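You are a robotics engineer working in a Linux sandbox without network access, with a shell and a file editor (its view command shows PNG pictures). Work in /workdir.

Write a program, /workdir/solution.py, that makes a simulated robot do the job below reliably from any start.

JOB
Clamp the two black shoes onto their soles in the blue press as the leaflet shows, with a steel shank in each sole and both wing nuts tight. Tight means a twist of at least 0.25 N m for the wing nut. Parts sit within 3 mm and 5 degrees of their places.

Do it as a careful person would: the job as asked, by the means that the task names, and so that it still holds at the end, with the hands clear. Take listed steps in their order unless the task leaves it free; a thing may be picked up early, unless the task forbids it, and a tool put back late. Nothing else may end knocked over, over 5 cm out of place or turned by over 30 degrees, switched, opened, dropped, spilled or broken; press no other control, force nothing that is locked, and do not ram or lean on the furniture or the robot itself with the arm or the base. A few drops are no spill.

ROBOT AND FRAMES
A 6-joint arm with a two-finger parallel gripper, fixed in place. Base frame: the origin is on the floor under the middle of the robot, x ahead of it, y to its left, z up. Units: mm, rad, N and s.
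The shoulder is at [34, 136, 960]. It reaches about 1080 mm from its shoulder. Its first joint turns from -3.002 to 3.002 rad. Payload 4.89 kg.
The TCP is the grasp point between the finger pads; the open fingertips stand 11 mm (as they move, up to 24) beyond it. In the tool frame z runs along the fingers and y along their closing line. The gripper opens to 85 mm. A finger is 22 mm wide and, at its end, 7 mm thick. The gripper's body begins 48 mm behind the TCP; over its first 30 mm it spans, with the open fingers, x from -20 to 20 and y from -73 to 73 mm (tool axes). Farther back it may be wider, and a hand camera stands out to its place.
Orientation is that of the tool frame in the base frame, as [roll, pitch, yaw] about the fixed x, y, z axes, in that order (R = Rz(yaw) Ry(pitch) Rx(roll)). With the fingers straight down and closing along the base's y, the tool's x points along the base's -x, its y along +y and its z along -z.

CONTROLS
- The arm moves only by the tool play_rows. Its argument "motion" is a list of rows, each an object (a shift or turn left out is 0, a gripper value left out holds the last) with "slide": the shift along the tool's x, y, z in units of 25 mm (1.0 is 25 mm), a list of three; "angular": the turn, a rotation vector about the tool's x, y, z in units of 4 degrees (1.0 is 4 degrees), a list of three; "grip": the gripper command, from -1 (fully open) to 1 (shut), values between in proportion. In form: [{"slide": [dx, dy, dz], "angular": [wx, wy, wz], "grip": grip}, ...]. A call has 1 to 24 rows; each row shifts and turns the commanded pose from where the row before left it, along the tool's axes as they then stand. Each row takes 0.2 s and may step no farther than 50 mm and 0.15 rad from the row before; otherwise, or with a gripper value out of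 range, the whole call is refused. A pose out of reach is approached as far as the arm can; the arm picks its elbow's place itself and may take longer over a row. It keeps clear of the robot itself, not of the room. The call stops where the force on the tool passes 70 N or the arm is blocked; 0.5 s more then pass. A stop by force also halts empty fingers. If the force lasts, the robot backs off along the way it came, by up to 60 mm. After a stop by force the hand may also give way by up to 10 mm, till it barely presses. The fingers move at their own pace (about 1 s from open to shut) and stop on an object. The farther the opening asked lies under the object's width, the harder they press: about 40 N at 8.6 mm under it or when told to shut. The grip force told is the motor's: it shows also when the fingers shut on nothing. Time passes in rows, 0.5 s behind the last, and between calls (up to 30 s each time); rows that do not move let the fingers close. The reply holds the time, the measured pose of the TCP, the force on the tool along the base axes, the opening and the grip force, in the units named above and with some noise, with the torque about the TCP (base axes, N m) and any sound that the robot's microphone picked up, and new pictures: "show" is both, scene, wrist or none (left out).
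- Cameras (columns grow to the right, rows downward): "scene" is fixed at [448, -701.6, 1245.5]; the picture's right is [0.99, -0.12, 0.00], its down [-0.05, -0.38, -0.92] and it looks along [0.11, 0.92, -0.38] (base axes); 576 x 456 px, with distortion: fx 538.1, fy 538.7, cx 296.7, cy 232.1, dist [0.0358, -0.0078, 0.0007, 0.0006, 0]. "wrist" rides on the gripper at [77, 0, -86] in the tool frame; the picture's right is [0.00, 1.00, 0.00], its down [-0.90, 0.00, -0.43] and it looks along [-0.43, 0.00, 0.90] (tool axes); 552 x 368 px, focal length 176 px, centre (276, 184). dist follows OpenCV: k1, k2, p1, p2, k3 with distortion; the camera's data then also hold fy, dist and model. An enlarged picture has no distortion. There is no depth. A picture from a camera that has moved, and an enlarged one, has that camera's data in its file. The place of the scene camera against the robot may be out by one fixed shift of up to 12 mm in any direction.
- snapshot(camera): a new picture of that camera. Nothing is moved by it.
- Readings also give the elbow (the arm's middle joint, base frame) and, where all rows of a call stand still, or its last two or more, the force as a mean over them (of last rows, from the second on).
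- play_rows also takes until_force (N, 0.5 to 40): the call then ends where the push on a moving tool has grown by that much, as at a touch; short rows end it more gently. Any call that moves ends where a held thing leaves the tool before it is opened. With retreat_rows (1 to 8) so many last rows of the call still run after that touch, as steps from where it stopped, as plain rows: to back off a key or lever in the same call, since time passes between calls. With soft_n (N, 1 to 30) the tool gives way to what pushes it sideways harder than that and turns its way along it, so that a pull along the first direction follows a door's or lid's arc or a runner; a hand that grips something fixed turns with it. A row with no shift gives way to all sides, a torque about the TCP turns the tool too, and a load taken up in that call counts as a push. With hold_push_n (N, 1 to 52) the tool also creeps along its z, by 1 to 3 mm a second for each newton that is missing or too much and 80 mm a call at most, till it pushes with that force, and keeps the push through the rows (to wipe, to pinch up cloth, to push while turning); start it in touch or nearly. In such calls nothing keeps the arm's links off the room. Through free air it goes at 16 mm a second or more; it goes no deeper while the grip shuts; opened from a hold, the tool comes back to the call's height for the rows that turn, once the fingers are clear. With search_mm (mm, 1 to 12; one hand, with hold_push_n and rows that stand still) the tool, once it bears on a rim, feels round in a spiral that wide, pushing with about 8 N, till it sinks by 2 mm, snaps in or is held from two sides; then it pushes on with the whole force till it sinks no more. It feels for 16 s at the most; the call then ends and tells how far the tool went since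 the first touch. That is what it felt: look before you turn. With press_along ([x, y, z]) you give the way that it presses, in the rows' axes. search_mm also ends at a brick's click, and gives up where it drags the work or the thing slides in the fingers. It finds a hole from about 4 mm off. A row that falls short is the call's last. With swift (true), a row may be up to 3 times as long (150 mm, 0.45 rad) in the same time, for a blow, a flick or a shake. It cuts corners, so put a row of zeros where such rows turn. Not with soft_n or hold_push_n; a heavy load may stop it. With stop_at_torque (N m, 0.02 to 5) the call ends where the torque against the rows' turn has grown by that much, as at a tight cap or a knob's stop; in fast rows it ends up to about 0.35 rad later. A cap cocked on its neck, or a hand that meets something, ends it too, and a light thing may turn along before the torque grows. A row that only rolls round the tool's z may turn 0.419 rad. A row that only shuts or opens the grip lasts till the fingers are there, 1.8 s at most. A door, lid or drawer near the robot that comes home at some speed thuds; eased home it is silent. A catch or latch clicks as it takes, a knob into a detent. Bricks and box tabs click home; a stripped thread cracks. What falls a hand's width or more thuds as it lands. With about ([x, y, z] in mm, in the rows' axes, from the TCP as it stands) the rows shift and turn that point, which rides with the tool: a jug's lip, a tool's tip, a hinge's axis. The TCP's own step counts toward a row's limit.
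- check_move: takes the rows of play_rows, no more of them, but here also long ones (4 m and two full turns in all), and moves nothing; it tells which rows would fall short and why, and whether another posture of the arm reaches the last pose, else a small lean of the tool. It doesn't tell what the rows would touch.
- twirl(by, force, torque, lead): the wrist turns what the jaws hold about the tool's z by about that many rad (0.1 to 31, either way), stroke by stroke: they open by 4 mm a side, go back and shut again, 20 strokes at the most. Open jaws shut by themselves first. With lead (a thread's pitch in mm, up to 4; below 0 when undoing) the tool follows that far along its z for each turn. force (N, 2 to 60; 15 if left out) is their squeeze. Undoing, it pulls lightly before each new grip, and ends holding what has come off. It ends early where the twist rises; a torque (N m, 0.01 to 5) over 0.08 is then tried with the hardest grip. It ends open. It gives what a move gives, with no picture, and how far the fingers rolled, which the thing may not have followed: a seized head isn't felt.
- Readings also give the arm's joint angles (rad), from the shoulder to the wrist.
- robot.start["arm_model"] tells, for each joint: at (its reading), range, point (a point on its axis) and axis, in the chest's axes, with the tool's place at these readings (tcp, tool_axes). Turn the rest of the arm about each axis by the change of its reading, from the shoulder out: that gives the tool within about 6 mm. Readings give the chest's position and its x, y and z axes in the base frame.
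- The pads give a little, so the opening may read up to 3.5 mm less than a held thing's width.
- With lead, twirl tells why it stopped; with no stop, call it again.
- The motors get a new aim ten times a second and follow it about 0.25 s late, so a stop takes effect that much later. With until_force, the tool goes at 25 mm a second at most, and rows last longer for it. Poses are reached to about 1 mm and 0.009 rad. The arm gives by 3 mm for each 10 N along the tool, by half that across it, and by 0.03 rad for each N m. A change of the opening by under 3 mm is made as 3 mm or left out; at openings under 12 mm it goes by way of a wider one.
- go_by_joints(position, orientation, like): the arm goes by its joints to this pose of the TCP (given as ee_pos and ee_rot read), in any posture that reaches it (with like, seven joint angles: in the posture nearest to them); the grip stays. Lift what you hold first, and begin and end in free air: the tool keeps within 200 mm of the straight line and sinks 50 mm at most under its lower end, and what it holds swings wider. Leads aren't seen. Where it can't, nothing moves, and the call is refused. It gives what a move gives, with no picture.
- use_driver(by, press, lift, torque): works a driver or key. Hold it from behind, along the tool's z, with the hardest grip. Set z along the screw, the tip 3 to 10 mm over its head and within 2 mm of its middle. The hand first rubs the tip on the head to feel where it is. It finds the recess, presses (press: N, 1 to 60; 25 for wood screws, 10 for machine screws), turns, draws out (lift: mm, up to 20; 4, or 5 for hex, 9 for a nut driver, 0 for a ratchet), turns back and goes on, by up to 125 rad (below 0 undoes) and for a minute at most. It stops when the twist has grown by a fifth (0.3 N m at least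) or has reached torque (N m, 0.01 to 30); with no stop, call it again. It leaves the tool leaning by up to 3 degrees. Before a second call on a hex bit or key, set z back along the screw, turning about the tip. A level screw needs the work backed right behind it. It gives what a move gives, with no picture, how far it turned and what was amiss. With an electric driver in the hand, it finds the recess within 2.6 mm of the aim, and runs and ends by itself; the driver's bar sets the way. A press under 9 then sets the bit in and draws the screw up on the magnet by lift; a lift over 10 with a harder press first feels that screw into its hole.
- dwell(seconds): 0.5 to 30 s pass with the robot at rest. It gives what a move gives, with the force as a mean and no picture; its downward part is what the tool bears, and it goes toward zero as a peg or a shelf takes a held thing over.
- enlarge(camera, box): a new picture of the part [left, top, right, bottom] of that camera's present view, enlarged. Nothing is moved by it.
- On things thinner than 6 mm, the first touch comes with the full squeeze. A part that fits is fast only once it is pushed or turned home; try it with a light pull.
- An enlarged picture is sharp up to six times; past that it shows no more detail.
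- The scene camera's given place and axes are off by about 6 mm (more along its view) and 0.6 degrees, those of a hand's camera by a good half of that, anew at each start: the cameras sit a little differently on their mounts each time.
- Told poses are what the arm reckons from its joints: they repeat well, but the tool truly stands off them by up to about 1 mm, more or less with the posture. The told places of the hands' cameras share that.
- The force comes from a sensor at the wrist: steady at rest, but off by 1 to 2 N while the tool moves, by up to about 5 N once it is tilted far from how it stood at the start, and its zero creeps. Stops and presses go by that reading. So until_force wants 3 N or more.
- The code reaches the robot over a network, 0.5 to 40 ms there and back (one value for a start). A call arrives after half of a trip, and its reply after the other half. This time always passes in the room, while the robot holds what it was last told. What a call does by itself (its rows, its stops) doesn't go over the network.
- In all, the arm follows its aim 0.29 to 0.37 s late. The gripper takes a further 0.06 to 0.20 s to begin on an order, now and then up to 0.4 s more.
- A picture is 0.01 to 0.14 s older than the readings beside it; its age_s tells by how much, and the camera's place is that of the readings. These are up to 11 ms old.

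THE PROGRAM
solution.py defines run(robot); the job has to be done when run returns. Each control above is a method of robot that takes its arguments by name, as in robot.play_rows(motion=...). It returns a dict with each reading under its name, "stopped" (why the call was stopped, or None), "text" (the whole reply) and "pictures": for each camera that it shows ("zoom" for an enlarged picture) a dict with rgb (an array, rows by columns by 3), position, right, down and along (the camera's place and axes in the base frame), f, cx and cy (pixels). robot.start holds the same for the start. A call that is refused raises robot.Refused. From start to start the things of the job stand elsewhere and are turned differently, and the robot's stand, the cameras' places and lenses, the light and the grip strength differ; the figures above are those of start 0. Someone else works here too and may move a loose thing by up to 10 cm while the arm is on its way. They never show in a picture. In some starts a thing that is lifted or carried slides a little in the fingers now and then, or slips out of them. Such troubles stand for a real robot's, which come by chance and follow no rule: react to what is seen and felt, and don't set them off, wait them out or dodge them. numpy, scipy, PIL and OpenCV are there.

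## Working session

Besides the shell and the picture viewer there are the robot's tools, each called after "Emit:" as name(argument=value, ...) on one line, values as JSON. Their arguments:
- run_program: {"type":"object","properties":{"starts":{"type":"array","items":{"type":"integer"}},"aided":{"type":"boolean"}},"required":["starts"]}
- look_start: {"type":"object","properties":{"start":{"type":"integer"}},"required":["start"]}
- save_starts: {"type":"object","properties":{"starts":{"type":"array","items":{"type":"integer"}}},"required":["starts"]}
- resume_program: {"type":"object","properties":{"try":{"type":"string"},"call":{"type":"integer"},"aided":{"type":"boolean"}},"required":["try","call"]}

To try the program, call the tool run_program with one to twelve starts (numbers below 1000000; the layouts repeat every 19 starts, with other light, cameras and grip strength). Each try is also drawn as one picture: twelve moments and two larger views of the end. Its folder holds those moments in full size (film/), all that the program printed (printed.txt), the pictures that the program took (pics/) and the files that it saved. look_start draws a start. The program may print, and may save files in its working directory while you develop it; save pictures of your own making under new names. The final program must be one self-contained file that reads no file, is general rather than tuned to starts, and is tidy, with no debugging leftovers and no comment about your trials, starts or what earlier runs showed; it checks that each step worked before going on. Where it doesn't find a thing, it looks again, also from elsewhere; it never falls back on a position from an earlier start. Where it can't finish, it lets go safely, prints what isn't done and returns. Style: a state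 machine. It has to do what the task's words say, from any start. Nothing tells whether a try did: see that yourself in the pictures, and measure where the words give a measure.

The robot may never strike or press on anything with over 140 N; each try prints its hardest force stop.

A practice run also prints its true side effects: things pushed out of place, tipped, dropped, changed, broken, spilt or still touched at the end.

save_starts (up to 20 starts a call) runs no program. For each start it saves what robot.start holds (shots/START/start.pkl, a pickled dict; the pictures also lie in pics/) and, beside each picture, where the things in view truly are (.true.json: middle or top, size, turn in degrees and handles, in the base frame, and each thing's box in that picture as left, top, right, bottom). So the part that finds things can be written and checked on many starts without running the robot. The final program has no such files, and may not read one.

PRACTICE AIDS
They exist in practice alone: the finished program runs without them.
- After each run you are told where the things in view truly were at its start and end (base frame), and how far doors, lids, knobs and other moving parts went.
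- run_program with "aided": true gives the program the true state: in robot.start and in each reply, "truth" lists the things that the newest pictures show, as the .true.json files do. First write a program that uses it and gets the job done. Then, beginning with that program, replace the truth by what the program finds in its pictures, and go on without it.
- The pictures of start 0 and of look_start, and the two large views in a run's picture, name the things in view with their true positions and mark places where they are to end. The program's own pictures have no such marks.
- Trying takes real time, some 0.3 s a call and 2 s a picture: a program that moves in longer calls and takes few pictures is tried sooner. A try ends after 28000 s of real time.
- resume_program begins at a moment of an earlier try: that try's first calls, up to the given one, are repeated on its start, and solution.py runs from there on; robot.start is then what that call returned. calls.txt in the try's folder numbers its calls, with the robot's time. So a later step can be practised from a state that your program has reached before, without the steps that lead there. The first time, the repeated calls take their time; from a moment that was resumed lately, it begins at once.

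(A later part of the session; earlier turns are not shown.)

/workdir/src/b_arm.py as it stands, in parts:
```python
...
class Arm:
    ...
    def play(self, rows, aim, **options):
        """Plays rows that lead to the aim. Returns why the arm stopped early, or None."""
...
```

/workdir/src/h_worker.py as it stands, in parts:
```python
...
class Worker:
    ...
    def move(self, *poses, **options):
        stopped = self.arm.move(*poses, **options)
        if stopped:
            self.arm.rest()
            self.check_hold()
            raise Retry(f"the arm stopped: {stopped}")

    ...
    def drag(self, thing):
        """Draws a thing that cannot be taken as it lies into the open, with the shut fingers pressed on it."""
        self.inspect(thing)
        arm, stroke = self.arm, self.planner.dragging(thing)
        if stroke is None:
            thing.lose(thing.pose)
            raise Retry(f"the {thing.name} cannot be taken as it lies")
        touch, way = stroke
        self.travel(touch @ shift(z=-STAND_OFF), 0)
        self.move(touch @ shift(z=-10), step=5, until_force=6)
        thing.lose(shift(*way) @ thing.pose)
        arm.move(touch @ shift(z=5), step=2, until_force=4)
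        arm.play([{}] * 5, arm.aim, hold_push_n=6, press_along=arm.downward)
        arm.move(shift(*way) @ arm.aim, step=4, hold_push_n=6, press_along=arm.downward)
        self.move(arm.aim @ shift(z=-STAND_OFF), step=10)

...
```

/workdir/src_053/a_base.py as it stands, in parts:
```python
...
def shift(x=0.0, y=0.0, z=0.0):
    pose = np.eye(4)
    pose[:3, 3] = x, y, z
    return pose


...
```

```bash
cd /workdir; python3 - <<'E'
p='src/h_worker.py';s=open(p).read()
old='''        arm.play([{}] * 5, arm.aim, hold_push_n=6, press_along=arm.downward)
        arm.move(shift(*way) @ arm.aim, step=4, hold_push_n=6, press_along=arm.downward)
'''
new='''        arm.move(arm.aim, arm.aim, shift(*way) @ arm.aim, step=7, hold_push_n=6, press_along=arm.downward)
'''
assert old in s
open(p,'w').write(s.replace(old,new))
E
export OMP_NUM_THREADS=1; bash tools/mk.sh; cat src/*.py > solution.py; awk 'length>120' solution.py | wc -l; cp solution.py tools/final_060.py; cp -r src src_060; cat src/a_base.py src/b_arm.py src/i_job.py
```

```text
UNDEFINED _rng _hover
UNDEFINED _rng _travel
UNDEFINED _rng call
0
"""Clamps a pair of shoes onto their soles in the sole press.

Lengths are in mm and poses are 4 x 4 matrices. Once the press is found, all poses are
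given in the bench frame: its origin lies on the bench top under the middle of the press,
x runs from the heels to the toes, y to the left and z up.
"""
import collections
import contextlib
import copy
import enum
import functools
import itertools
import weakref

import cv2
import numpy as np
from scipy.spatial import ConvexHull
from scipy.spatial.transform import Rotation

EX, EY, EZ = np.eye(3)


class Retry(Exception):
    """A step did not work, and the state of the job has to be looked at again."""


class Dropped(Retry):
    """A thing has fallen, and may have moved others."""


# ---------------------------------------------------------------- poses

def shift(x=0.0, y=0.0, z=0.0):
    pose = np.eye(4)
    pose[:3, 3] = x, y, z
    return pose


def spin(rotvec):
    pose = np.eye(4)
    pose[:3, :3] = cv2.Rodrigues(np.array(rotvec, float))[0]
    return pose


def turn(axis, degrees):
    return spin(np.radians(degrees) * np.asarray(axis))


def flat(x, y, z=0.0, yaw=0.0):
    return shift(x, y, z) @ turn(EZ, yaw)


def inv(pose):
    back = np.eye(4)
    back[:3, :3] = pose[:3, :3].T
    back[:3, 3] = -pose[:3, 3] @ pose[:3, :3]
    return back


def apply(pose, points):
    return np.asarray(points, float) @ pose[:3, :3].T + pose[:3, 3]


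def rotvec_of(matrix):
    return Rotation.from_matrix(matrix[:3, :3]).as_rotvec()


def nudged(pose, delta):
    """The pose shifted by delta[:3] and turned about its own origin by delta[3:]."""
    moved = spin(delta[3:]) @ pose
    moved[:3, 3] = pose[:3, 3] + delta[:3]
    return moved


def difference(start, goal):
    """The delta for which nudged(start, delta) is the goal."""
    return np.r_[goal[:3, 3] - start[:3, 3], rotvec_of(goal[:3, :3] @ start[:3, :3].T)]


def apart(a, b):
    """Distance in mm and angle in degrees between two poses."""
    delta = difference(a, b)
    return np.linalg.norm(delta[:3]), np.degrees(np.linalg.norm(delta[3:]))


def yaw_of(pose):
    return np.degrees(np.arctan2(pose[1, 0], pose[0, 0]))


def tilt_of(pose):
    return np.degrees(np.arccos(np.clip(pose[2, 2], -1, 1)))


def heading_of(tool):
    """The yaw of a hand with its fingers down, as hand() takes it."""
    return np.degrees(np.arctan2(-tool[0, 1], tool[1, 1]))


def wrap(degrees, period=360.0):
    return (degrees + period / 2) % period - period / 2


def unit(vectors):
    vectors = np.asarray(vectors, float)
    return vectors / np.maximum(np.linalg.norm(vectors, axis=-1, keepdims=True), 1e-9)


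def pointing(start, end):
    """A pose at the start whose z points to the end."""
    return shift(*start) @ turn(unit(unit(end - start) + EZ), 180)


def hand(x, y, z, yaw=0.0, pitch=0.0, roll=0.0):
    """A tool pose with the fingers down. At yaw 0 they close along y and the camera is on
    the -x side; pitch leans the hand toward its camera, and roll toward its -y finger."""
    return flat(x, y, z, yaw) @ turn(EX, roll) @ turn(EY, 180 - pitch)


# ---------------------------------------------------------------- the arm

FULL_OPENING = 85.0


def fingertip(opening):
    """How far the fingertips stand beyond the TCP at this opening."""
    return np.sqrt(57.5 ** 2 - (opening / 2 - 5.6) ** 2) - 33.0


class Kinematics:
    """The arm's chain, from robot.start["arm_model"], in the base frame."""

    SPARE = np.array([0.1, 0.1, 0.25, 0.1, 0.1, 0.1])

    def __init__(self, start):
        model = start["arm_model"]
        chest = shift(*start["chest position"])
        chest[:3, :3] = np.array(start["chest axes"]).T
        self.zero = np.array(model["at"])
        self.limits = np.array(model["range"])
        self.joints = np.flatnonzero(self.limits[:, 1] > self.limits[:, 0])
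        self.points = apply(chest, model["point"])
        self.axes = unit(np.array(model["axis"]) @ chest[:3, :3].T)
        tool = shift(*model["tcp"])
        tool[:3, :3] = Rotation.from_matrix(np.array(model["tool_axes"]).T).as_matrix()
        self.tool = chest @ tool

    def forward(self, angles):
        """The tool's pose, and a point on each joint's axis with that axis."""
        chain, points, axes = np.eye(4), [], []
        for j in self.joints:
            points.append(apply(chain, self.points[j]))
            axes.append(chain[:3, :3] @ self.axes[j])
            link = spin(self.axes[j] * (angles[j] - self.zero[j]))
            link[:3, 3] = self.points[j] - link[:3, :3] @ self.points[j]
            chain = chain @ link
        return chain @ self.tool, np.array(points), np.array(axes)

    def solve(self, goal):
        """Joint angles that reach the goal with room to spare, the elbow up, or None."""
        angles = self.zero.copy()
        there, here = (pose[:3, 3] - self.points[0] for pose in (goal, self.tool))
        angles[0] += np.arctan2(np.cross(here, there)[2], here[:2] @ there[:2])
        angles[-1] += np.radians(yaw_of(inv(self.forward(angles)[0]) @ goal))
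        for _ in range(14):
            tool, points, axes = self.forward(angles)
            error = difference(tool, goal) * [1, 1, 1, 300, 300, 300]
            if np.linalg.norm(error) < 1:
                angles[-1] = wrap(angles[-1], 2 * np.pi)
                low, high = self.limits[self.joints].T
                moving = angles[self.joints]
                inside = np.all((moving > low + self.SPARE) & (moving < high - self.SPARE))
                wrist_bent = np.linalg.norm(np.cross(axes[3], axes[5])) > 0.45
                return angles if inside and wrist_bent else None
            jacobian = np.c_[np.cross(axes, tool[:3, 3] - points), 300 * axes].T
            step = np.linalg.solve(jacobian.T @ jacobian + 25 * np.eye(6), jacobian.T @ error)
            angles[self.joints] += step * min(1.0, 0.5 / np.abs(step).max())
        return None


class Arm:
    """Moves the tool to poses in the bench frame and keeps the newest readings.

    Rows add to the arm's aim, about which the measured pose scatters, so the aim is
    followed with a Kalman filter."""

    SCATTER = np.diag(np.r_[[0.35] * 3, [0.003] * 3] ** 2)

    def __init__(self, robot):
        self.robot = robot
        self.kinematics = Kinematics(robot.start)
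        self.frame = np.eye(4)
        self.reading = robot.start
        self.aim, self.doubt = self.pose, self.SCATTER

    @property
    def pose(self):
        told = shift(*self.reading["ee_pos"])
        told[:3, :3] = Rotation.from_euler("xyz", self.reading["ee_rot"]).as_matrix()
        return inv(self.frame) @ told

    @property
    def angles(self):
        return np.array(self.reading["joint angles"])

    @property
    def opening(self):
        return self.reading["width"]

    @property
    def torque(self):
        return np.array(self.reading["torque"]) @ self.frame[:3, :3]

    @property
    def downward(self):
        return (-self.aim[2, :3]).tolist()

    def reach(self, pose):
        """The last joint's angle and the hand's and wrist's bodies at a pose, or None if it is out of reach."""
        angles = self.kinematics.solve(self.frame @ pose)
        if angles is None:
            return None
        elbow, first, second = apply(inv(self.frame), self.kinematics.forward(angles)[1][2:5])
        third = apply(pose, EZ * apply(inv(pose), second))
        links = [pointing(first, elbow), pointing(first, second), pointing(second, third)]
        return angles[-1], [(PALM, pose), *((LINK, link) for link in links)]

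    def set_frame(self, frame):
        self.frame, self.aim = frame, inv(frame) @ self.frame @ self.aim

    def play(self, rows, aim, **options):
        """Plays rows that lead to the aim. Returns why the arm stopped early, or None."""
        self.reading = self.robot.play_rows(motion=rows, **options)
        stopped = self.reading["stopped"]
        distance, angle = apart(aim, self.pose)
        if stopped or "hold_push_n" in options or distance > 8 or angle > 2:
            self.aim, self.doubt = self.pose, 9 * self.SCATTER
            return stopped or (None if "hold_push_n" in options else "fell short")
        lever = np.eye(6)
        lever[:3, 3:] = np.cross(aim[:3, 3] - self.aim[:3, 3], np.eye(3))
        doubt = lever @ self.doubt @ lever.T + 0.02 * self.SCATTER
        if max(apart(aim, self.aim)) > 2:
            gain = doubt @ np.linalg.inv(doubt + self.SCATTER)
            aim, doubt = nudged(aim, gain @ difference(aim, self.pose)), doubt - gain @ doubt
        self.aim, self.doubt = aim, doubt + self.SCATTER * (distance > 1.8)
        return None

    def move(self, *poses, step=45.0, turn_step=0.14, opening=None, **options):
        """Straight moves through the poses. Returns why the arm stopped early, or None."""
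        stations = list(subdivide(self.aim, poses, step, turn_step))
        for first in range(0, len(stations), 24):
            batch = stations[first:first + 24]
            rows = rows_through(self.aim, batch)
            if opening is not None:
                rows[0]["grip"] = grip_value(opening)
            stopped = self.play(rows, batch[-1], **options)
            if stopped:
                return stopped
        return None

    def grip(self, opening):
        self.play([{"grip": grip_value(opening)}, {}, {}], self.aim)

    def rest(self):
        self.play([{}, {}, {}], self.aim)


def rows_through(here, poses):
    steps = [inv(a) @ b for a, b in zip([here, *poses], poses)]
    return [{"slide": np.round(step[:3, 3] / 25, 6).tolist(),
             "angular": np.round(np.degrees(rotvec_of(step)) / 4, 6).tolist()} for step in steps]


def grip_value(opening):
    return float(np.clip(1 - 2 * opening / FULL_OPENING, -1, 1))


def subdivide(here, poses, step, turn_step):
    for goal in poses:
        delta = difference(here, goal)
        count = int(max(1, np.ceil(np.linalg.norm(delta[:3]) / step),
                        np.ceil(np.linalg.norm(delta[3:]) / min(turn_step, 0.5))))
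        for k in range(1, count + 1):
            yield nudged(here, delta * k / count)
        here = goal


# ---------------------------------------------------------------- the job

SIDES = {1: "left ", -1: "right ", 0: ""}
# The leaflet's steps, each a kind of thing and the side of the press that it goes to.
STEPS = [(SOLES[1], 1), (SOLES[-1], -1), (SHANK, 1), (SHANK, -1), (SHOES[1], 1), (SHOES[-1], -1),
         (SADDLE, 1), (SADDLE, -1), (BEAM, 0), (WASHER, 1), (WASHER, -1), (NUT, 1), (NUT, -1)]
SURVEY_LINES = (55, 125, -20)
MOST_TROUBLES, MOST_ERRANDS = 18, 16

State = enum.Enum("State", "CALIBRATE SURVEY SEARCH CHOOSE FETCH PLACE CHECK NUDGE DRAG THREAD RUN_DOWN TIGHTEN "
                           "RECOVER FINISH DONE")


def sits_well(kind, miss):
    """Whether a thing that misses its target by this pose needs no more moving."""
    aside, above = np.linalg.norm(miss[:2, 3]), miss[2, 3]
    if kind is NUT:
        return aside < 4 and abs(above + 5) < 9 and tilt_of(miss) < 12
    if kind is WASHER:
        return aside < 2.5 and abs(above) < 2.5 and tilt_of(miss) < 10
    rise = np.max(np.abs(miss[2, :2]) * np.ptp(kind.shape.bounds, axis=0)[:2])
    level = rise < (1.6 if kind is SHANK else 6) and miss[2, 2] > 0
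    straight = abs(yaw_of(miss)) < (1.6 if kind is SADDLE else 3.5)
    return level and straight and np.hypot(aside, above) < 2.2


class Job:
    """The state machine. Each state is a method that returns the next state."""

    def __init__(self, robot):
        self.robot, self.worker = robot, Worker(robot)
        self.arm, self.planner, self.things = self.worker.arm, self.worker.planner, self.worker.things
        self.placed, self.snug, self.tight = {}, set(), set()
        self.handled = []
        self.errand = self.step = None
        self.calibrated = False
        self.progress = self.troubles = self.surveys = self.errands = self.misses = 0

    def run(self):
        state = State.CALIBRATE
        while state is not State.DONE:
            try:
                state = getattr(self, state.name.lower())()
            except (Retry, self.robot.Refused) as trouble:
                print(f"{state.name}: {trouble}")
                self.note(trouble, state)
                state = State.RECOVER if self.troubles < MOST_TROUBLES else State.FINISH

    def note(self, trouble, state):
        """Counts the trouble against the step and the grasp.

        Until the beam is on, a fall casts doubt on the uppermost parts."""
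        self.troubles += 1
        if isinstance(trouble, Dropped):
            for hit in (1, -1) if (BEAM, 0) not in self.placed else ():
                self.handled += [thing for (_, side), thing in self.placed.items() if side == hit][-1:]
        elif state in (State.FETCH, State.PLACE):
            self.planner.failures.append(self.errand.grasp)
        self.misses += state is State.FETCH and self.errand.target.makeshift

    # ---- states

    def calibrate(self):
        self.worker.find_bench()
        self.calibrated = True
        return State.SURVEY

    def survey(self):
        """Looks for the missing things all along the bench, each time from another line."""
        missing = [thing for thing in self.things if thing.pose is None]
        line = SURVEY_LINES[self.surveys]
        self.surveys += 1
        self.worker.survey(missing, line, fallen=missing != self.things)
        return State.SEARCH

    def search(self):
        for thing in self.things:
            while thing.hint is not None:
                self.worker.look_for(thing)
        return State.CHECK

    def choose(self):
        """Plans the leaflet's next step, or an errand that makes it possible."""
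        if self.slack_nuts():
            return State.RUN_DOWN
        step = next((step for step in STEPS if step not in self.placed), None)
        if step is None:
            return State.TIGHTEN
        target, (kind, _) = self.target_of(*step), step
        spare = sorted((thing for thing in self.loose() if thing.kind is kind),
                       key=lambda thing: apart(thing.pose, target.poses[0])[0])
        if spare and sits_well(kind, target.miss(spare[0])):
            self.finish_step(step, spare[0])
            return State.CHOOSE
        missing = [thing.kind for thing in self.things if thing.pose is None]
        if missing and (kind in missing or self.troubles or not self.placed) and self.surveys < len(SURVEY_LINES):
            return State.SURVEY
        self.errands += 1
        if not spare or self.errands > MOST_ERRANDS:
            return State.FINISH
        thing, miss = spare[0], target.miss(spare[0])
        if kind is SHANK and np.all(np.abs(miss[:3, 3]) < [12, 1.5, 3]) and self.errands % 3:
            self.errand = Errand(thing, None, target, thing.pose @ inv(miss), thing.pose @ inv(miss), 0)
            return State.NUDGE
        self.errand = self.plan(thing, target) or Errand(thing, None, target, None, None, 0)
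        self.step = step if self.errand.target is target else None
        stuck = self.errand.grasp is None or self.errand.target.makeshift and self.misses > 1
        return State.DRAG if stuck else State.FETCH

    def fetch(self):
        """Takes the errand's thing. If it is to go onto a rest, that is seen to be still there first."""
        for rest in self.loose():
            if rest.kind is REST and apart(rest.pose, self.errand.outcome)[0] < REST_TOP + 15:
                planned = rest.pose
                self.worker.inspect(rest)
                if REST.offset(planned, rest.pose) > 2:
                    return State.CHOOSE
        self.handled.append(self.errand.thing)
        self.worker.take(self.errand.thing, self.errand.grasp)
        self.misses = 0
        return State.PLACE

    def place(self):
        errand = self.errand
        if errand.target.makeshift:
            self.worker.lay_down(errand.goal @ errand.grasp.pose)
        else:
            self.worker.set_down(errand.target, errand.goal)
        if self.step and errand.thing.kind is NUT:
            return State.THREAD
        errand.thing.pose = errand.outcome
        self.worker.let_go(errand.target.opening)
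        return State.CHECK

    def check(self):
        """Measures how the things that were handled or may have been hit lie now."""
        while self.handled:
            thing = self.handled.pop()
            if thing.pose is not None and thing not in self.handled:
                self.worker.inspect(thing)
        return State.CHOOSE

    def nudge(self):
        self.handled.append(self.errand.thing)
        self.worker.nudge(self.errand.thing, self.errand.goal)
        return State.CHECK

    def drag(self):
        self.misses = 0
        self.worker.drag(self.errand.thing)
        return State.SEARCH

    def thread(self):
        self.worker.start_thread(self.errand.thing, self.seat(self.step[1]))
        self.finish_step(self.step, self.errand.thing)
        return State.RUN_DOWN

    def run_down(self):
        for side in self.slack_nuts():
            self.handled = [self.placed[NUT, side]]
            self.worker.run_down(self.placed[NUT, side], self.seat(side))
            self.handled = []
            self.snug.add(side)
        return State.CHOOSE

    def tighten(self):
        """Tightens the nuts in turn, and the first once more, which the second may have eased."""
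        for side in (-1, 1, -1):
            self.handled = [self.placed[NUT, side]]
            self.tight.discard(side)
            borne = self.worker.tighten(self.placed[NUT, side], self.seat(side))
            print(f"the {SIDES[side]}wing nut bears {borne:.2f} N m")
            if borne < LEAST_TORQUE:
                self.snug.discard(side)
                raise Retry("a wing nut is not tight")
            self.tight.add(side)
        return State.FINISH

    def recover(self):
        """Frees the hand. What was being handled no longer counts as placed until it is seen to be."""
        if not self.calibrated:
            self.worker.step_aside(self.troubles)
            return State.CALIBRATE
        self.placed = {step: thing for step, thing in self.placed.items() if thing not in self.handled}
        self.worker.free_hand()
        return State.SEARCH

    def finish(self):
        with contextlib.suppress(Retry, self.robot.Refused):
            self.worker.free_hand()
        self.arm.move(shift(z=max(0, 300 - self.arm.aim[2, 3])) @ self.arm.aim)
        undone = [f"the {SIDES[side]}{kind.name} is not in place"
                  for kind, side in STEPS if (kind, side) not in self.placed]
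        undone += [f"the {SIDES[side]}wing nut is not tight" for side in (1, -1) if side not in self.tight]
        print("Not done: " + "; ".join(undone) if undone else "Done.")
        return State.DONE

    # ---- what goes where

    def finish_step(self, step, thing):
        self.placed[step] = thing
        if len(self.placed) > self.progress:
            self.progress = len(self.placed)
            self.troubles = self.surveys = self.errands = 0
            self.planner.failures.clear()

    def slack_nuts(self):
        return [side for kind, side in self.placed if kind is NUT and side not in self.snug]

    def loose(self):
        return [thing for thing in self.things if thing.pose is not None and thing not in self.placed.values()]

    def seat(self, side):
        return shift(STUD_X, side * STUD_Y, BEAM_TOP + 2)

    def target_of(self, kind, side):
        if kind.name == "sole":
            return Target([shift(0, side * SOLE_Y, PAD_TOP)], GUIDE_HEIGHT)
        if kind is SHANK or kind.name == "shoe":
            sole = self.placed[SOLES[side], side].pose
            sole = flat(*sole[:2, 3], PAD_TOP, yaw_of(sole))
            if kind is SHANK:
                return Target(kind.twins(sole @ shift(*RECESS * [1, side, 1])), 2, drop=5)
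            return Target([sole @ shift(z=SOLE_FLOOR)], 7)
        if kind is SADDLE:
            hole = apply(self.placed[SHOES[side], side].pose, LAST_HOLE)
            return Target([shift(*hole - [SADDLE_PIN_X, 0, SADDLE_BAR_Z])], 18,
                          marks=[[SADDLE_PIN_X, 0, 0]], tight=True)
        if kind is BEAM:
            return Target(kind.twins(flat(STUD_X, 0, BEAM_TOP - 9, 90)), STUD_TOP - COLLAR_TOP, tight=True)
        if kind is WASHER:
            return Target(kind.twins(self.seat(side) @ shift(z=-2)), 17, drop=7, marks=[[0, 0, 0]], tight=True)
        on_tip = flat(STUD_X, side * STUD_Y, STUD_TOP - 5, 90 + HUB_FLAT)
        return Target(kind.twins(on_tip), 5, marks=[[0, 0, 0]], tight=True, headings=(0, 180))

    def rolled_onto_rest(self, thing):
        """A target from which a saddle or the beam, held on its side, rights itself on a free rest."""
        half_width = thing.shape.bounds[1, 1]
        bottom = SADDLE_BAR_Z if thing.kind is SADDLE else thing.shape.bounds[0, 2]
        rests = [rest for rest in self.loose() if rest.kind is REST]
        poses, outcomes = [], []
        for rest, yaw, x, side in itertools.product(rests, (0, 180), (0, 9), (1, -1)):
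            edge = shift(0, side * half_width, bottom)
            upright = rest.pose @ flat(0, 0, REST_TOP - bottom, yaw) @ shift(x)
            rolled = upright @ edge @ turn(EX, -45 * side) @ inv(edge)
            if clearance([(thing.shape, rolled), (thing.shape, upright)], self.planner.obstacles(thing, rest), 4) >= 4:
                poses.append(rolled)
                outcomes.append(upright)
        return Target(poses, opening=70, outcomes=outcomes)

    def plan(self, thing, target):
        """The errand that brings the thing to the target, one that rights it or clears the way for it, or None."""
        planner, loose = self.planner, self.loose()
        loads = planner.loads_on(thing, thing.pose) + planner.loads_on(thing, target.poses[0])
        tilt, axis = tilt_of(thing.pose), unit(np.cross(thing.pose[2, :3], EZ))
        resting = thing.kind.resting(thing.pose)
        postures = [[resting, resting]]
        if tilt > 150:
            postures = [[grounded(thing.shape, turn(EX, sign * roll)) for roll in (130, 90)] for sign in (1, -1)]
        if tilt > 45 and thing.kind in (SADDLE, BEAM):
            target = self.rolled_onto_rest(thing)
        elif (25 if thing.kind is WASHER else 45) < tilt <= 150:
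            postures = [[grounded(thing.shape, turn(axis, roll)) for roll in (37, 0)]]

        def clearings(place):
            for other in planner.neighbours(thing, 60):
                if other in loose and planner.errand(thing, place, without=other):
                    yield planner.errand(other, planner.parking(other))

        def options():
            for load in loads:
                if load in loose:
                    yield planner.errand(load, planner.parking(load))
            yield planner.errand(thing, target)
            yield from (errand for errand in clearings(target) if errand and errand.cost < MAKESHIFT)
            for aslant, posture in postures:
                yield planner.stopover(thing, target, aslant, posture)
            for aslant, posture in postures:
                if posture is not resting:
                    spots = planner.free_spots(thing, posture, planner.obstacles(thing))[:8]
                    righted = Target([spot @ aslant for spot in spots], makeshift=True)
                    yield planner.stopover(thing, righted, resting, resting)
            yield from clearings(target)
            aside = planner.parking(thing)
            yield planner.errand(thing, aside)
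            yield planner.errand(thing, planner.parking(thing, leaning=True))
            yield from clearings(aside)

        return next(filter(None, options()), None)


def run(robot):
    Job(robot).run()smoke ok
```

Emit:
run_program(starts=[416,417,418,419,420,421])

```text
start 416: the program ran to its end; ended at 1350 s after 770 calls; force stops 0; side effects: none; picture: runs/060_start416/film.png
truly, at the start (base frame, mm): left gum cup sole middle [225.0, 661.0, 746.0], turned 46.0 degrees; left black shoe without sole middle [190.0, 768.0, 777.0], turned 45.0 degrees; press saddle middle [93.0, 824.0, 777.0], turned 32.0 degrees; steel shank middle [7.0, 635.0, 759.0], turned -49.0 degrees; press washer middle [62.0, 572.0, 759.0], turned -49.0 degrees; right gum cup sole middle [599.0, 288.0, 746.0], turned 45.0 degrees; right black shoe without sole middle [673.0, 209.0, 777.0], turned 44.0 degrees; press saddle middle [719.0, 94.0, 777.0], turned 40.0 degrees; steel shank middle [451.0, 179.0, 759.0], turned -44.0 degrees; press washer middle [511.0, 121.0, 759.0], turned -44.0 degrees; press beam middle [243.0, 545.0, 749.0], turned 45.0 degrees; wing nut middle [-60.0, 719.0, 751.0], turned 75.0 degrees; wing nut middle [630.0, 299.0, 757.0], turned -148.0 degrees; leaflet middle [532.0, 585.0, 873.0], turned -45.0 degrees; right hardware board middle [498.0, 134.0, 752.0], turned -44.0 degrees
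truly, at the end (base frame, mm): left gum cup sole middle [337.0, 459.0, 768.0], turned 45.0 degrees; left black shoe without sole middle [337.0, 460.0, 806.0], turned 45.0 degrees; press saddle middle [335.0, 459.0, 828.0], turned 45.0 degrees; press washer middle [276.0, 493.0, 878.0], turned -73.0 degrees; right gum cup sole middle [406.0, 390.0, 768.0], turned 45.0 degrees; right black shoe without sole middle [406.0, 391.0, 806.0], turned 45.0 degrees; press saddle middle [406.0, 389.0, 828.0], turned 45.0 degrees; press washer middle [440.0, 329.0, 878.0], turned -13.0 degrees; press beam middle [357.0, 410.0, 868.0], turned 135.0 degrees; wing nut middle [439.0, 328.0, 891.0], turned 131.0 degrees; wing nut middle [275.0, 492.0, 891.0], turned -47.0 degrees; leaflet middle [532.0, 585.0, 873.0], turned -45.0 degrees; right hardware board middle [498.0, 134.0, 752.0], turned -44.0 degrees
truly, parts that move: near heel flap of the upper turns from 110 (shut) to 0 (open) degrees: -0 at the start, -0 to -0 on the way, -0 at the end; heel end flap of the upper turns from 110 (shut) to 0 (open) degrees: -0 at the start, -0 to -0 on the way, -0 at the end; far heel flap of the upper turns from 110 (shut) to 0 (open) degrees: -0 at the start, -0 to -0 on the way, -0 at the end
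the right wing nut bears 0.51 N m
the left wing nut bears 0.53 N m
the right wing nut bears 0.56 N m
Done.

start 417: the program ran to its end; ended at 1682 s after 940 calls; force stops 0; side effects: none; picture: runs/060_start417/film.png
truly, at the start (base frame, mm): left gum cup sole middle [376.0, 584.0, 746.0], turned 45.0 degrees; left black shoe without sole middle [301.0, 656.0, 777.0], turned 45.0 degrees; press saddle middle [248.0, 767.0, 752.0], turned -176.0 degrees; steel shank middle [146.0, 563.0, 759.0], turned -43.0 degrees; press washer middle [207.0, 505.0, 759.0], turned -43.0 degrees; right gum cup sole middle [740.0, 217.0, 746.0], turned 45.0 degrees; right black shoe without sole middle [815.0, 142.0, 777.0], turned 45.0 degrees; press saddle middle [982.0, 99.0, 753.0], turned -134.0 degrees; steel shank middle [616.0, 78.0, 759.0], turned -44.0 degrees; press washer middle [677.0, 20.0, 759.0], turned -44.0 degrees; press beam middle [378.0, 463.0, 749.0], turned 45.0 degrees; wing nut middle [74.0, 660.0, 751.0], turned 10.0 degrees; wing nut middle [479.0, 155.0, 751.0], turned 86.0 degrees; right hardware board middle [664.0, 33.0, 752.0], turned -44.0 degrees
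truly, at the end (base frame, mm): left gum cup sole middle [479.0, 388.0, 768.0], turned 45.0 degrees; left black shoe without sole middle [479.0, 388.0, 806.0], turned 45.0 degrees; press saddle middle [479.0, 387.0, 828.0], turned 45.0 degrees; press washer middle [417.0, 421.0, 878.0], turned -85.0 degrees; right gum cup sole middle [548.0, 320.0, 768.0], turned 45.0 degrees; right black shoe without sole middle [548.0, 320.0, 806.0], turned 45.0 degrees; press saddle middle [548.0, 318.0, 828.0], turned 45.0 degrees; press washer middle [581.0, 257.0, 878.0], turned -7.0 degrees; press beam middle [499.0, 339.0, 868.0], turned -45.0 degrees; wing nut middle [581.0, 258.0, 891.0], turned -52.0 degrees; wing nut middle [417.0, 422.0, 891.0], turned 130.0 degrees; leaflet middle [673.0, 514.0, 873.0], turned -45.0 degrees; right hardware board middle [664.0, 33.0, 752.0], turned -44.0 degrees
truly, parts that move: heel end flap of the upper turns from 110 (shut) to 0 (open) degrees: -0 at the start, -0 to -0 on the way, -0 at the end; far heel flap of the upper turns from 110 (shut) to 0 (open) degrees: -0 at the start, -0 to -0 on the way, -0 at the end
PLACE: the beam has slipped out of the fingers
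the right wing nut bears 0.51 N m
the left wing nut bears 0.51 N m
the right wing nut bears 0.56 N m
Done.

start 418: the program ran to its end; ended at 1587 s after 895 calls; force stops 0; side effects: none; picture: runs/060_start418/film.png
truly, at the start (base frame, mm): left gum cup sole middle [341.0, 546.0, 746.0], turned 45.0 degrees; left black shoe without sole middle [306.0, 667.0, 777.0], turned 48.0 degrees; press saddle middle [204.0, 731.0, 752.0], turned -147.0 degrees; steel shank middle [130.0, 524.0, 759.0], turned -45.0 degrees; press washer middle [190.0, 465.0, 759.0], turned -45.0 degrees; right gum cup sole middle [709.0, 179.0, 746.0], turned 44.0 degrees; right black shoe without sole middle [786.0, 102.0, 777.0], turned 45.0 degrees; press saddle middle [786.0, -93.0, 756.0], turned 53.0 degrees; steel shank middle [585.0, 68.0, 759.0], turned -48.0 degrees; press washer middle [641.0, 5.0, 759.0], turned -48.0 degrees; press beam middle [335.0, 430.0, 749.0], turned 46.0 degrees; wing nut middle [66.0, 598.0, 751.0], turned -28.0 degrees; wing nut middle [699.0, 187.0, 757.0], turned 10.0 degrees; left hardware board middle [177.0, 478.0, 752.0], turned -45.0 degrees; leaflet middle [638.0, 479.0, 873.0], turned -45.0 degrees; left saddle rest middle [184.0, 658.0, 766.0], turned 45.0 degrees
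truly, at the end (base frame, mm): left gum cup sole middle [443.0, 353.0, 768.0], turned 45.0 degrees; left black shoe without sole middle [443.0, 353.0, 806.0], turned 45.0 degrees; press saddle middle [441.0, 352.0, 828.0], turned 45.0 degrees; press washer middle [381.0, 386.0, 878.0], turned -82.0 degrees; right gum cup sole middle [512.0, 284.0, 768.0], turned 45.0 degrees; right black shoe without sole middle [512.0, 284.0, 806.0], turned 45.0 degrees; press saddle middle [511.0, 283.0, 828.0], turned 45.0 degrees; press washer middle [546.0, 222.0, 878.0], turned -13.0 degrees; press beam middle [464.0, 303.0, 868.0], turned -45.0 degrees; wing nut middle [546.0, 222.0, 891.0], turned -53.0 degrees; wing nut middle [381.0, 386.0, 891.0], turned 128.0 degrees; leaflet middle [638.0, 479.0, 873.0], turned -45.0 degrees; right hardware board middle [629.0, 19.0, 752.0], turned -48.0 degrees
truly, parts that move: far heel flap of the upper turns from 110 (shut) to 0 (open) degrees: -0 at the start, -0 to -0 on the way, -0 at the end; near heel flap of the upper turns from 110 (shut) to 0 (open) degrees: -0 at the start, -0 to -0 on the way, -0 at the end; heel end flap of the upper turns from 110 (shut) to 0 (open) degrees: -0 at the start, -0 to -0 on the way, -0 at the end
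FETCH: the sole is not where it should be
the right wing nut bears 0.58 N m
the left wing nut bears 0.55 N m
the right wing nut bears 0.68 N m
Done.

start 419: the program ran to its end; ended at 1624 s after 927 calls; force stops 0; side effects: none; picture: runs/060_start419/film.png
truly, at the start (base frame, mm): left gum cup sole middle [412.0, 617.0, 746.0], turned 45.0 degrees; left black shoe without sole middle [332.0, 682.0, 777.0], turned 47.0 degrees; press saddle middle [181.0, 693.0, 752.0], turned -142.0 degrees; steel shank middle [201.0, 595.0, 759.0], turned -45.0 degrees; press washer middle [261.0, 536.0, 759.0], turned -45.0 degrees; right gum cup sole middle [776.0, 253.0, 746.0], turned 45.0 degrees; right black shoe without sole middle [864.0, 189.0, 777.0], turned 49.0 degrees; press saddle middle [981.0, 79.0, 753.0], turned -143.0 degrees; steel shank middle [639.0, 125.0, 759.0], turned -44.0 degrees; press washer middle [700.0, 67.0, 759.0], turned -44.0 degrees; press beam middle [420.0, 509.0, 749.0], turned 45.0 degrees; wing nut middle [325.0, 522.0, 758.0], turned -89.0 degrees; wing nut middle [665.0, 205.0, 751.0], turned -105.0 degrees; left hardware board middle [248.0, 548.0, 752.0], turned -45.0 degrees
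truly, at the end (base frame, mm): left gum cup sole middle [514.0, 425.0, 768.0], turned 45.0 degrees; left black shoe without sole middle [515.0, 424.0, 806.0], turned 45.0 degrees; press saddle middle [513.0, 425.0, 828.0], turned 45.0 degrees; press washer middle [452.0, 457.0, 878.0], turned -80.0 degrees; right gum cup sole middle [584.0, 355.0, 768.0], turned 45.0 degrees; right black shoe without sole middle [583.0, 356.0, 806.0], turned 46.0 degrees; press saddle middle [583.0, 354.0, 828.0], turned 45.0 degrees; press washer middle [617.0, 293.0, 878.0], turned -6.0 degrees; press beam middle [534.0, 375.0, 868.0], turned -45.0 degrees; wing nut middle [452.0, 457.0, 891.0], turned -47.0 degrees; wing nut middle [616.0, 293.0, 891.0], turned -54.0 degrees; leaflet middle [709.0, 550.0, 873.0], turned -45.0 degrees; right hardware board middle [687.0, 79.0, 752.0], turned -44.0 degrees
truly, parts that move: heel end flap of the upper turns from 110 (shut) to 0 (open) degrees: -0 at the start, -0 to -0 on the way, -0 at the end; far heel flap of the upper turns from 110 (shut) to 0 (open) degrees: -0 at the start, -0 to -0 on the way, -0 at the end
PLACE: the shank has slipped out of the fingers
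FETCH: the shoe has nearly slipped out of the fingers
the right wing nut bears 0.56 N m
the left wing nut bears 0.52 N m
the right wing nut bears 0.62 N m
Done.

start 420: the program ran to its end; ended at 1411 s after 809 calls; force stops 0; side effects: none; picture: runs/060_start420/film.png
truly, at the start (base frame, mm): left gum cup sole middle [270.0, 617.0, 746.0], turned 45.0 degrees; left black shoe without sole middle [200.0, 694.0, 777.0], turned 48.0 degrees; press saddle middle [76.0, 722.0, 752.0], turned -130.0 degrees; steel shank middle [58.0, 584.0, 759.0], turned -47.0 degrees; press washer middle [116.0, 522.0, 759.0], turned -47.0 degrees; right gum cup sole middle [634.0, 253.0, 746.0], turned 45.0 degrees; right black shoe without sole middle [702.0, 175.0, 777.0], turned 46.0 degrees; press saddle middle [709.0, -23.0, 752.0], turned 38.0 degrees; steel shank middle [484.0, 152.0, 759.0], turned -46.0 degrees; press washer middle [543.0, 91.0, 759.0], turned -46.0 degrees; press beam middle [278.0, 509.0, 749.0], turned 45.0 degrees; wing nut middle [251.0, 599.0, 757.0], turned 165.0 degrees; wing nut middle [633.0, 6.0, 751.0], turned -125.0 degrees; right hardware board middle [530.0, 104.0, 752.0], turned -46.0 degrees; right saddle rest middle [746.0, 95.0, 766.0], turned 45.0 degrees; heel end flap of the upper middle [774.0, -59.0, 804.0], turned to -0.0 degrees (shut 110.0, open 0.0)
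truly, at the end (base frame, mm): left gum cup sole middle [372.0, 424.0, 768.0], turned 45.0 degrees; left black shoe without sole middle [372.0, 424.0, 806.0], turned 45.0 degrees; press saddle middle [371.0, 423.0, 828.0], turned 45.0 degrees; press washer middle [310.0, 457.0, 878.0], turned -70.0 degrees; right gum cup sole middle [442.0, 354.0, 768.0], turned 46.0 degrees; right black shoe without sole middle [442.0, 355.0, 806.0], turned 46.0 degrees; press saddle middle [442.0, 353.0, 828.0], turned 45.0 degrees; press washer middle [475.0, 293.0, 878.0], turned -9.0 degrees; press beam middle [393.0, 375.0, 868.0], turned -45.0 degrees; wing nut middle [311.0, 457.0, 891.0], turned 130.0 degrees; wing nut middle [475.0, 293.0, 891.0], turned -53.0 degrees; leaflet middle [567.0, 550.0, 873.0], turned -45.0 degrees; right hardware board middle [530.0, 104.0, 752.0], turned -46.0 degrees; right saddle rest middle [746.0, 95.0, 766.0], turned 45.0 degrees
truly, parts that move: heel end flap of the upper turns from 110 (shut) to 0 (open) degrees: -0 at the start, -0 to -0 on the way, -0 at the end; far heel flap of the upper turns from 110 (shut) to 0 (open) degrees: -0 at the start, -0 to -0 on the way, -0 at the end; near heel flap of the upper turns from 110 (shut) to 0 (open) degrees: -0 at the start, -0 to -0 on the way, -0 at the end
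the right wing nut bears 0.70 N m
the left wing nut bears 0.60 N m
the right wing nut bears 0.52 N m
Done.

start 421: the program ran to its end; ended at 556 s after 353 calls; force stops 0; side effects: none; picture: runs/060_start421/film.png
truly, at the start (base frame, mm): left gum cup sole middle [278.0, 560.0, 746.0], turned 45.0 degrees; left black shoe without sole middle [207.0, 642.0, 777.0], turned 44.0 degrees; press saddle middle [54.0, 684.0, 752.0], turned -150.0 degrees; steel shank middle [60.0, 524.0, 759.0], turned -45.0 degrees; press washer middle [119.0, 465.0, 759.0], turned -45.0 degrees; right gum cup sole middle [634.0, 182.0, 746.0], turned 45.0 degrees; right black shoe without sole middle [709.0, 107.0, 777.0], turned 45.0 degrees; press saddle middle [788.0, 14.0, 759.0], turned -30.0 degrees; steel shank middle [502.0, 76.0, 759.0], turned -47.0 degrees; press washer middle [559.0, 15.0, 759.0], turned -47.0 degrees; press beam middle [278.0, 439.0, 749.0], turned 45.0 degrees; wing nut middle [275.0, 549.0, 757.0], turned -170.0 degrees; wing nut middle [715.0, -96.0, 751.0], turned 92.0 degrees; right hardware board middle [547.0, 28.0, 752.0], turned -47.0 degrees; leaflet middle [567.0, 479.0, 873.0], turned -45.0 degrees
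truly, at the end (base frame, mm): left gum cup sole middle [372.0, 353.0, 768.0], turned 45.0 degrees; left black shoe without sole middle [207.0, 642.0, 777.0], turned 44.0 degrees; press saddle middle [54.0, 684.0, 752.0], turned -150.0 degrees; steel shank middle [422.0, 259.0, 772.0], turned -134.0 degrees; press washer middle [119.0, 465.0, 759.0], turned -45.0 degrees; right gum cup sole middle [441.0, 284.0, 768.0], turned 45.0 degrees; right black shoe without sole middle [709.0, 107.0, 777.0], turned 45.0 degrees; press saddle middle [788.0, 14.0, 759.0], turned -30.0 degrees; steel shank middle [348.0, 334.0, 767.0], turned 45.0 degrees; press washer middle [559.0, 15.0, 759.0], turned -47.0 degrees; press beam middle [278.0, 439.0, 749.0], turned 45.0 degrees; wing nut middle [223.0, 445.0, 751.0], turned -135.0 degrees; wing nut middle [715.0, -96.0, 751.0], turned 92.0 degrees; leaflet middle [567.0, 479.0, 873.0], turned -45.0 degrees; right saddle rest middle [746.0, 24.0, 766.0], turned 45.0 degrees; right hardware board middle [547.0, 28.0, 752.0], turned -47.0 degrees
truly, parts that move: heel end flap of the upper turns from 110 (shut) to 0 (open) degrees: -0 at the start, -0 to -0 on the way, -0 at the end; far heel flap of the upper turns from 110 (shut) to 0 (open) degrees: -0 at the start, -0 to -0 on the way, -0 at the end
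FETCH: the fingers missed the shank
CHECK: the shank is not where it should be
Not done: the right shank is not in place; the left shoe is not in place; the right shoe is not in place; the left saddle is not in place; the right saddle is not in place; the beam is not in place; the left washer is not in place; the right washer is not in place; the left wing nut is not in place; the right wing nut is not in place; the left wing nut is not tight; the right wing nut is not tight
```

```bash
cd /workdir; ls runs/060_start421; ls runs/060_start421/pics | wc -l; cat runs/060_start421/printed.txt; sed -n '150,353p' runs/060_start421/calls.txt | cut -c1-170
```

```text
calls.txt
film
film.png
pics
printed.txt
solution.py
204
FETCH: the fingers missed the shank
CHECK: the shank is not where it should be
Not done: the right shank is not in place; the left shoe is not in place; the right shoe is not in place; the left saddle is not in place; the right saddle is not in place; the beam is not in place; the left washer is not in place; the right washer is not in place; the left wing nut is not in place; the right wing nut is not in place; the left wing nut is not tight; the right wing nut is not tight
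150 243.9 s play_rows
151 245.1 s play_rows
152 245.1 s enlarge
153 250.3 s play_rows
154 251.6 s play_rows
155 251.6 s enlarge
156 253.3 s play_rows
157 254.5 s play_rows
158 255.7 s play_rows
159 257.0 s play_rows
160 258.2 s play_rows
161 258.2 s enlarge
162 259.2 s play_rows
163 260.6 s play_rows
164 262.0 s play_rows
165 263.3 s play_rows
166 264.5 s play_rows
167 264.5 s enlarge
168 266.5 s play_rows
169 268.5 s play_rows
170 269.7 s play_rows
171 269.7 s enlarge
172 275.4 s play_rows
173 276.6 s play_rows
174 276.6 s enlarge
175 278.8 s play_rows
176 281.4 s play_rows
177 282.7 s play_rows
178 282.7 s enlarge
179 285.6 s play_rows
180 286.9 s play_rows
181 286.9 s enlarge
182 288.6 s play_rows
183 290.0 s play_rows
184 291.3 s play_rows
185 291.3 s enlarge
186 297.1 s play_rows
187 298.4 s play_rows
188 299.6 s play_rows
189 299.6 s enlarge
190 301.3 s play_rows
191 302.6 s play_rows
192 303.8 s play_rows
193 305.0 s play_rows
194 305.1 s enlarge
195 305.9 s play_rows
196 307.6 s play_rows
197 309.0 s play_rows
198 310.2 s play_rows
199 311.5 s play_rows
200 311.5 s enlarge
201 313.4 s play_rows
202 315.6 s play_rows
203 316.9 s play_rows
204 316.9 s enlarge
205 320.6 s play_rows
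206 321.8 s play_rows
207 321.8 s enlarge
208 324.0 s play_rows
209 326.6 s play_rows
210 327.9 s play_rows
211 327.9 s enlarge
212 330.8 s play_rows
213 332.0 s play_rows
214 332.0 s enlarge
215 333.9 s play_rows
216 336.0 s play_rows
217 337.2 s play_rows
218 338.7 s play_rows
219 340.5 s play_rows
220 341.7 s play_rows
221 341.8 s enlarge
222 343.6 s play_rows
223 345.7 s play_rows
224 346.9 s play_rows
225 346.9 s enlarge
226 348.4 s play_rows
227 349.2 s play_rows
228 351.3 s play_rows
229 352.6 s play_rows
230 352.6 s enlarge
231 354.5 s play_rows
232 355.7 s play_rows
233 355.7 s enlarge
234 357.4 s play_rows
235 358.6 s play_rows
236 358.6 s enlarge
237 365.7 s play_rows
238 366.9 s play_rows
239 367.0 s enlarge
240 368.7 s play_rows
241 369.9 s play_rows
242 369.9 s enlarge
243 376.5 s play_rows
244 377.8 s play_rows
245 377.8 s enlarge
246 379.7 s play_rows
247 380.9 s play_rows
248 380.9 s enlarge
249 382.9 s play_rows
250 384.1 s play_rows
251 384.1 s enlarge
252 386.0 s play_rows
253 387.2 s play_rows
254 387.2 s enlarge
255 389.1 s play_rows
256 390.4 s play_rows
257 390.4 s enlarge
258 392.2 s play_rows
259 393.5 s play_rows
260 393.5 s enlarge
261 395.4 s play_rows
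262 396.6 s play_rows
263 396.6 s enlarge
264 408.3 s play_rows
265 409.5 s play_rows
266 409.5 s enlarge
267 411.4 s play_rows
268 412.7 s play_rows
269 412.7 s enlarge
270 414.4 s play_rows
271 415.6 s play_rows
272 415.6 s enlarge
273 421.3 s play_rows
274 422.6 s play_rows
275 422.6 s enlarge
276 424.3 s play_rows
277 425.6 s play_rows
278 425.6 s enlarge
279 431.6 s play_rows
280 432.9 s play_rows
281 432.9 s enlarge
282 434.8 s play_rows
283 436.0 s play_rows
284 436.0 s enlarge
285 437.9 s play_rows
286 439.2 s play_rows
287 439.2 s enlarge
288 441.1 s play_rows
289 442.3 s play_rows
290 442.3 s enlarge
291 444.2 s play_rows
292 445.5 s play_rows
293 445.5 s enlarge
294 447.4 s play_rows
295 448.6 s play_rows
296 448.6 s enlarge
297 450.6 s play_rows
298 451.8 s play_rows
299 451.8 s enlarge
300 466.1 s play_rows
301 467.4 s play_rows
302 467.4 s enlarge
303 469.3 s play_rows
304 470.5 s play_rows
305 470.5 s enlarge
306 472.2 s play_rows
307 473.5 s play_rows
308 473.5 s enlarge
309 480.9 s play_rows
310 482.2 s play_rows
311 482.2 s enlarge
312 483.9 s play_rows
313 485.1 s play_rows
314 485.1 s enlarge
315 491.4 s play_rows
316 492.6 s play_rows
317 492.6 s enlarge
318 494.6 s play_rows
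319 495.8 s play_rows
320 495.8 s enlarge
321 497.7 s play_rows
322 498.9 s play_rows
323 499.0 s enlarge
324 500.9 s play_rows
325 502.1 s play_rows
326 502.1 s enlarge
327 504.1 s play_rows
328 505.3 s play_rows
329 505.3 s enlarge
330 507.3 s play_rows
331 508.5 s play_rows
332 508.5 s enlarge
333 510.4 s play_rows
334 511.6 s play_rows
335 511.6 s enlarge
336 529.0 s play_rows
337 530.2 s play_rows
338 530.2 s enlarge
339 532.2 s play_rows
340 533.4 s play_rows
341 533.4 s enlarge
342 535.1 s play_rows
343 536.4 s play_rows
344 536.4 s enlarge
345 544.7 s play_rows
346 545.9 s play_rows
347 545.9 s enlarge
348 547.7 s play_rows
349 548.9 s play_rows
350 548.9 s enlarge
351 554.0 s play_rows
352 554.8 s play_rows
353 556.1 s play_rows
```

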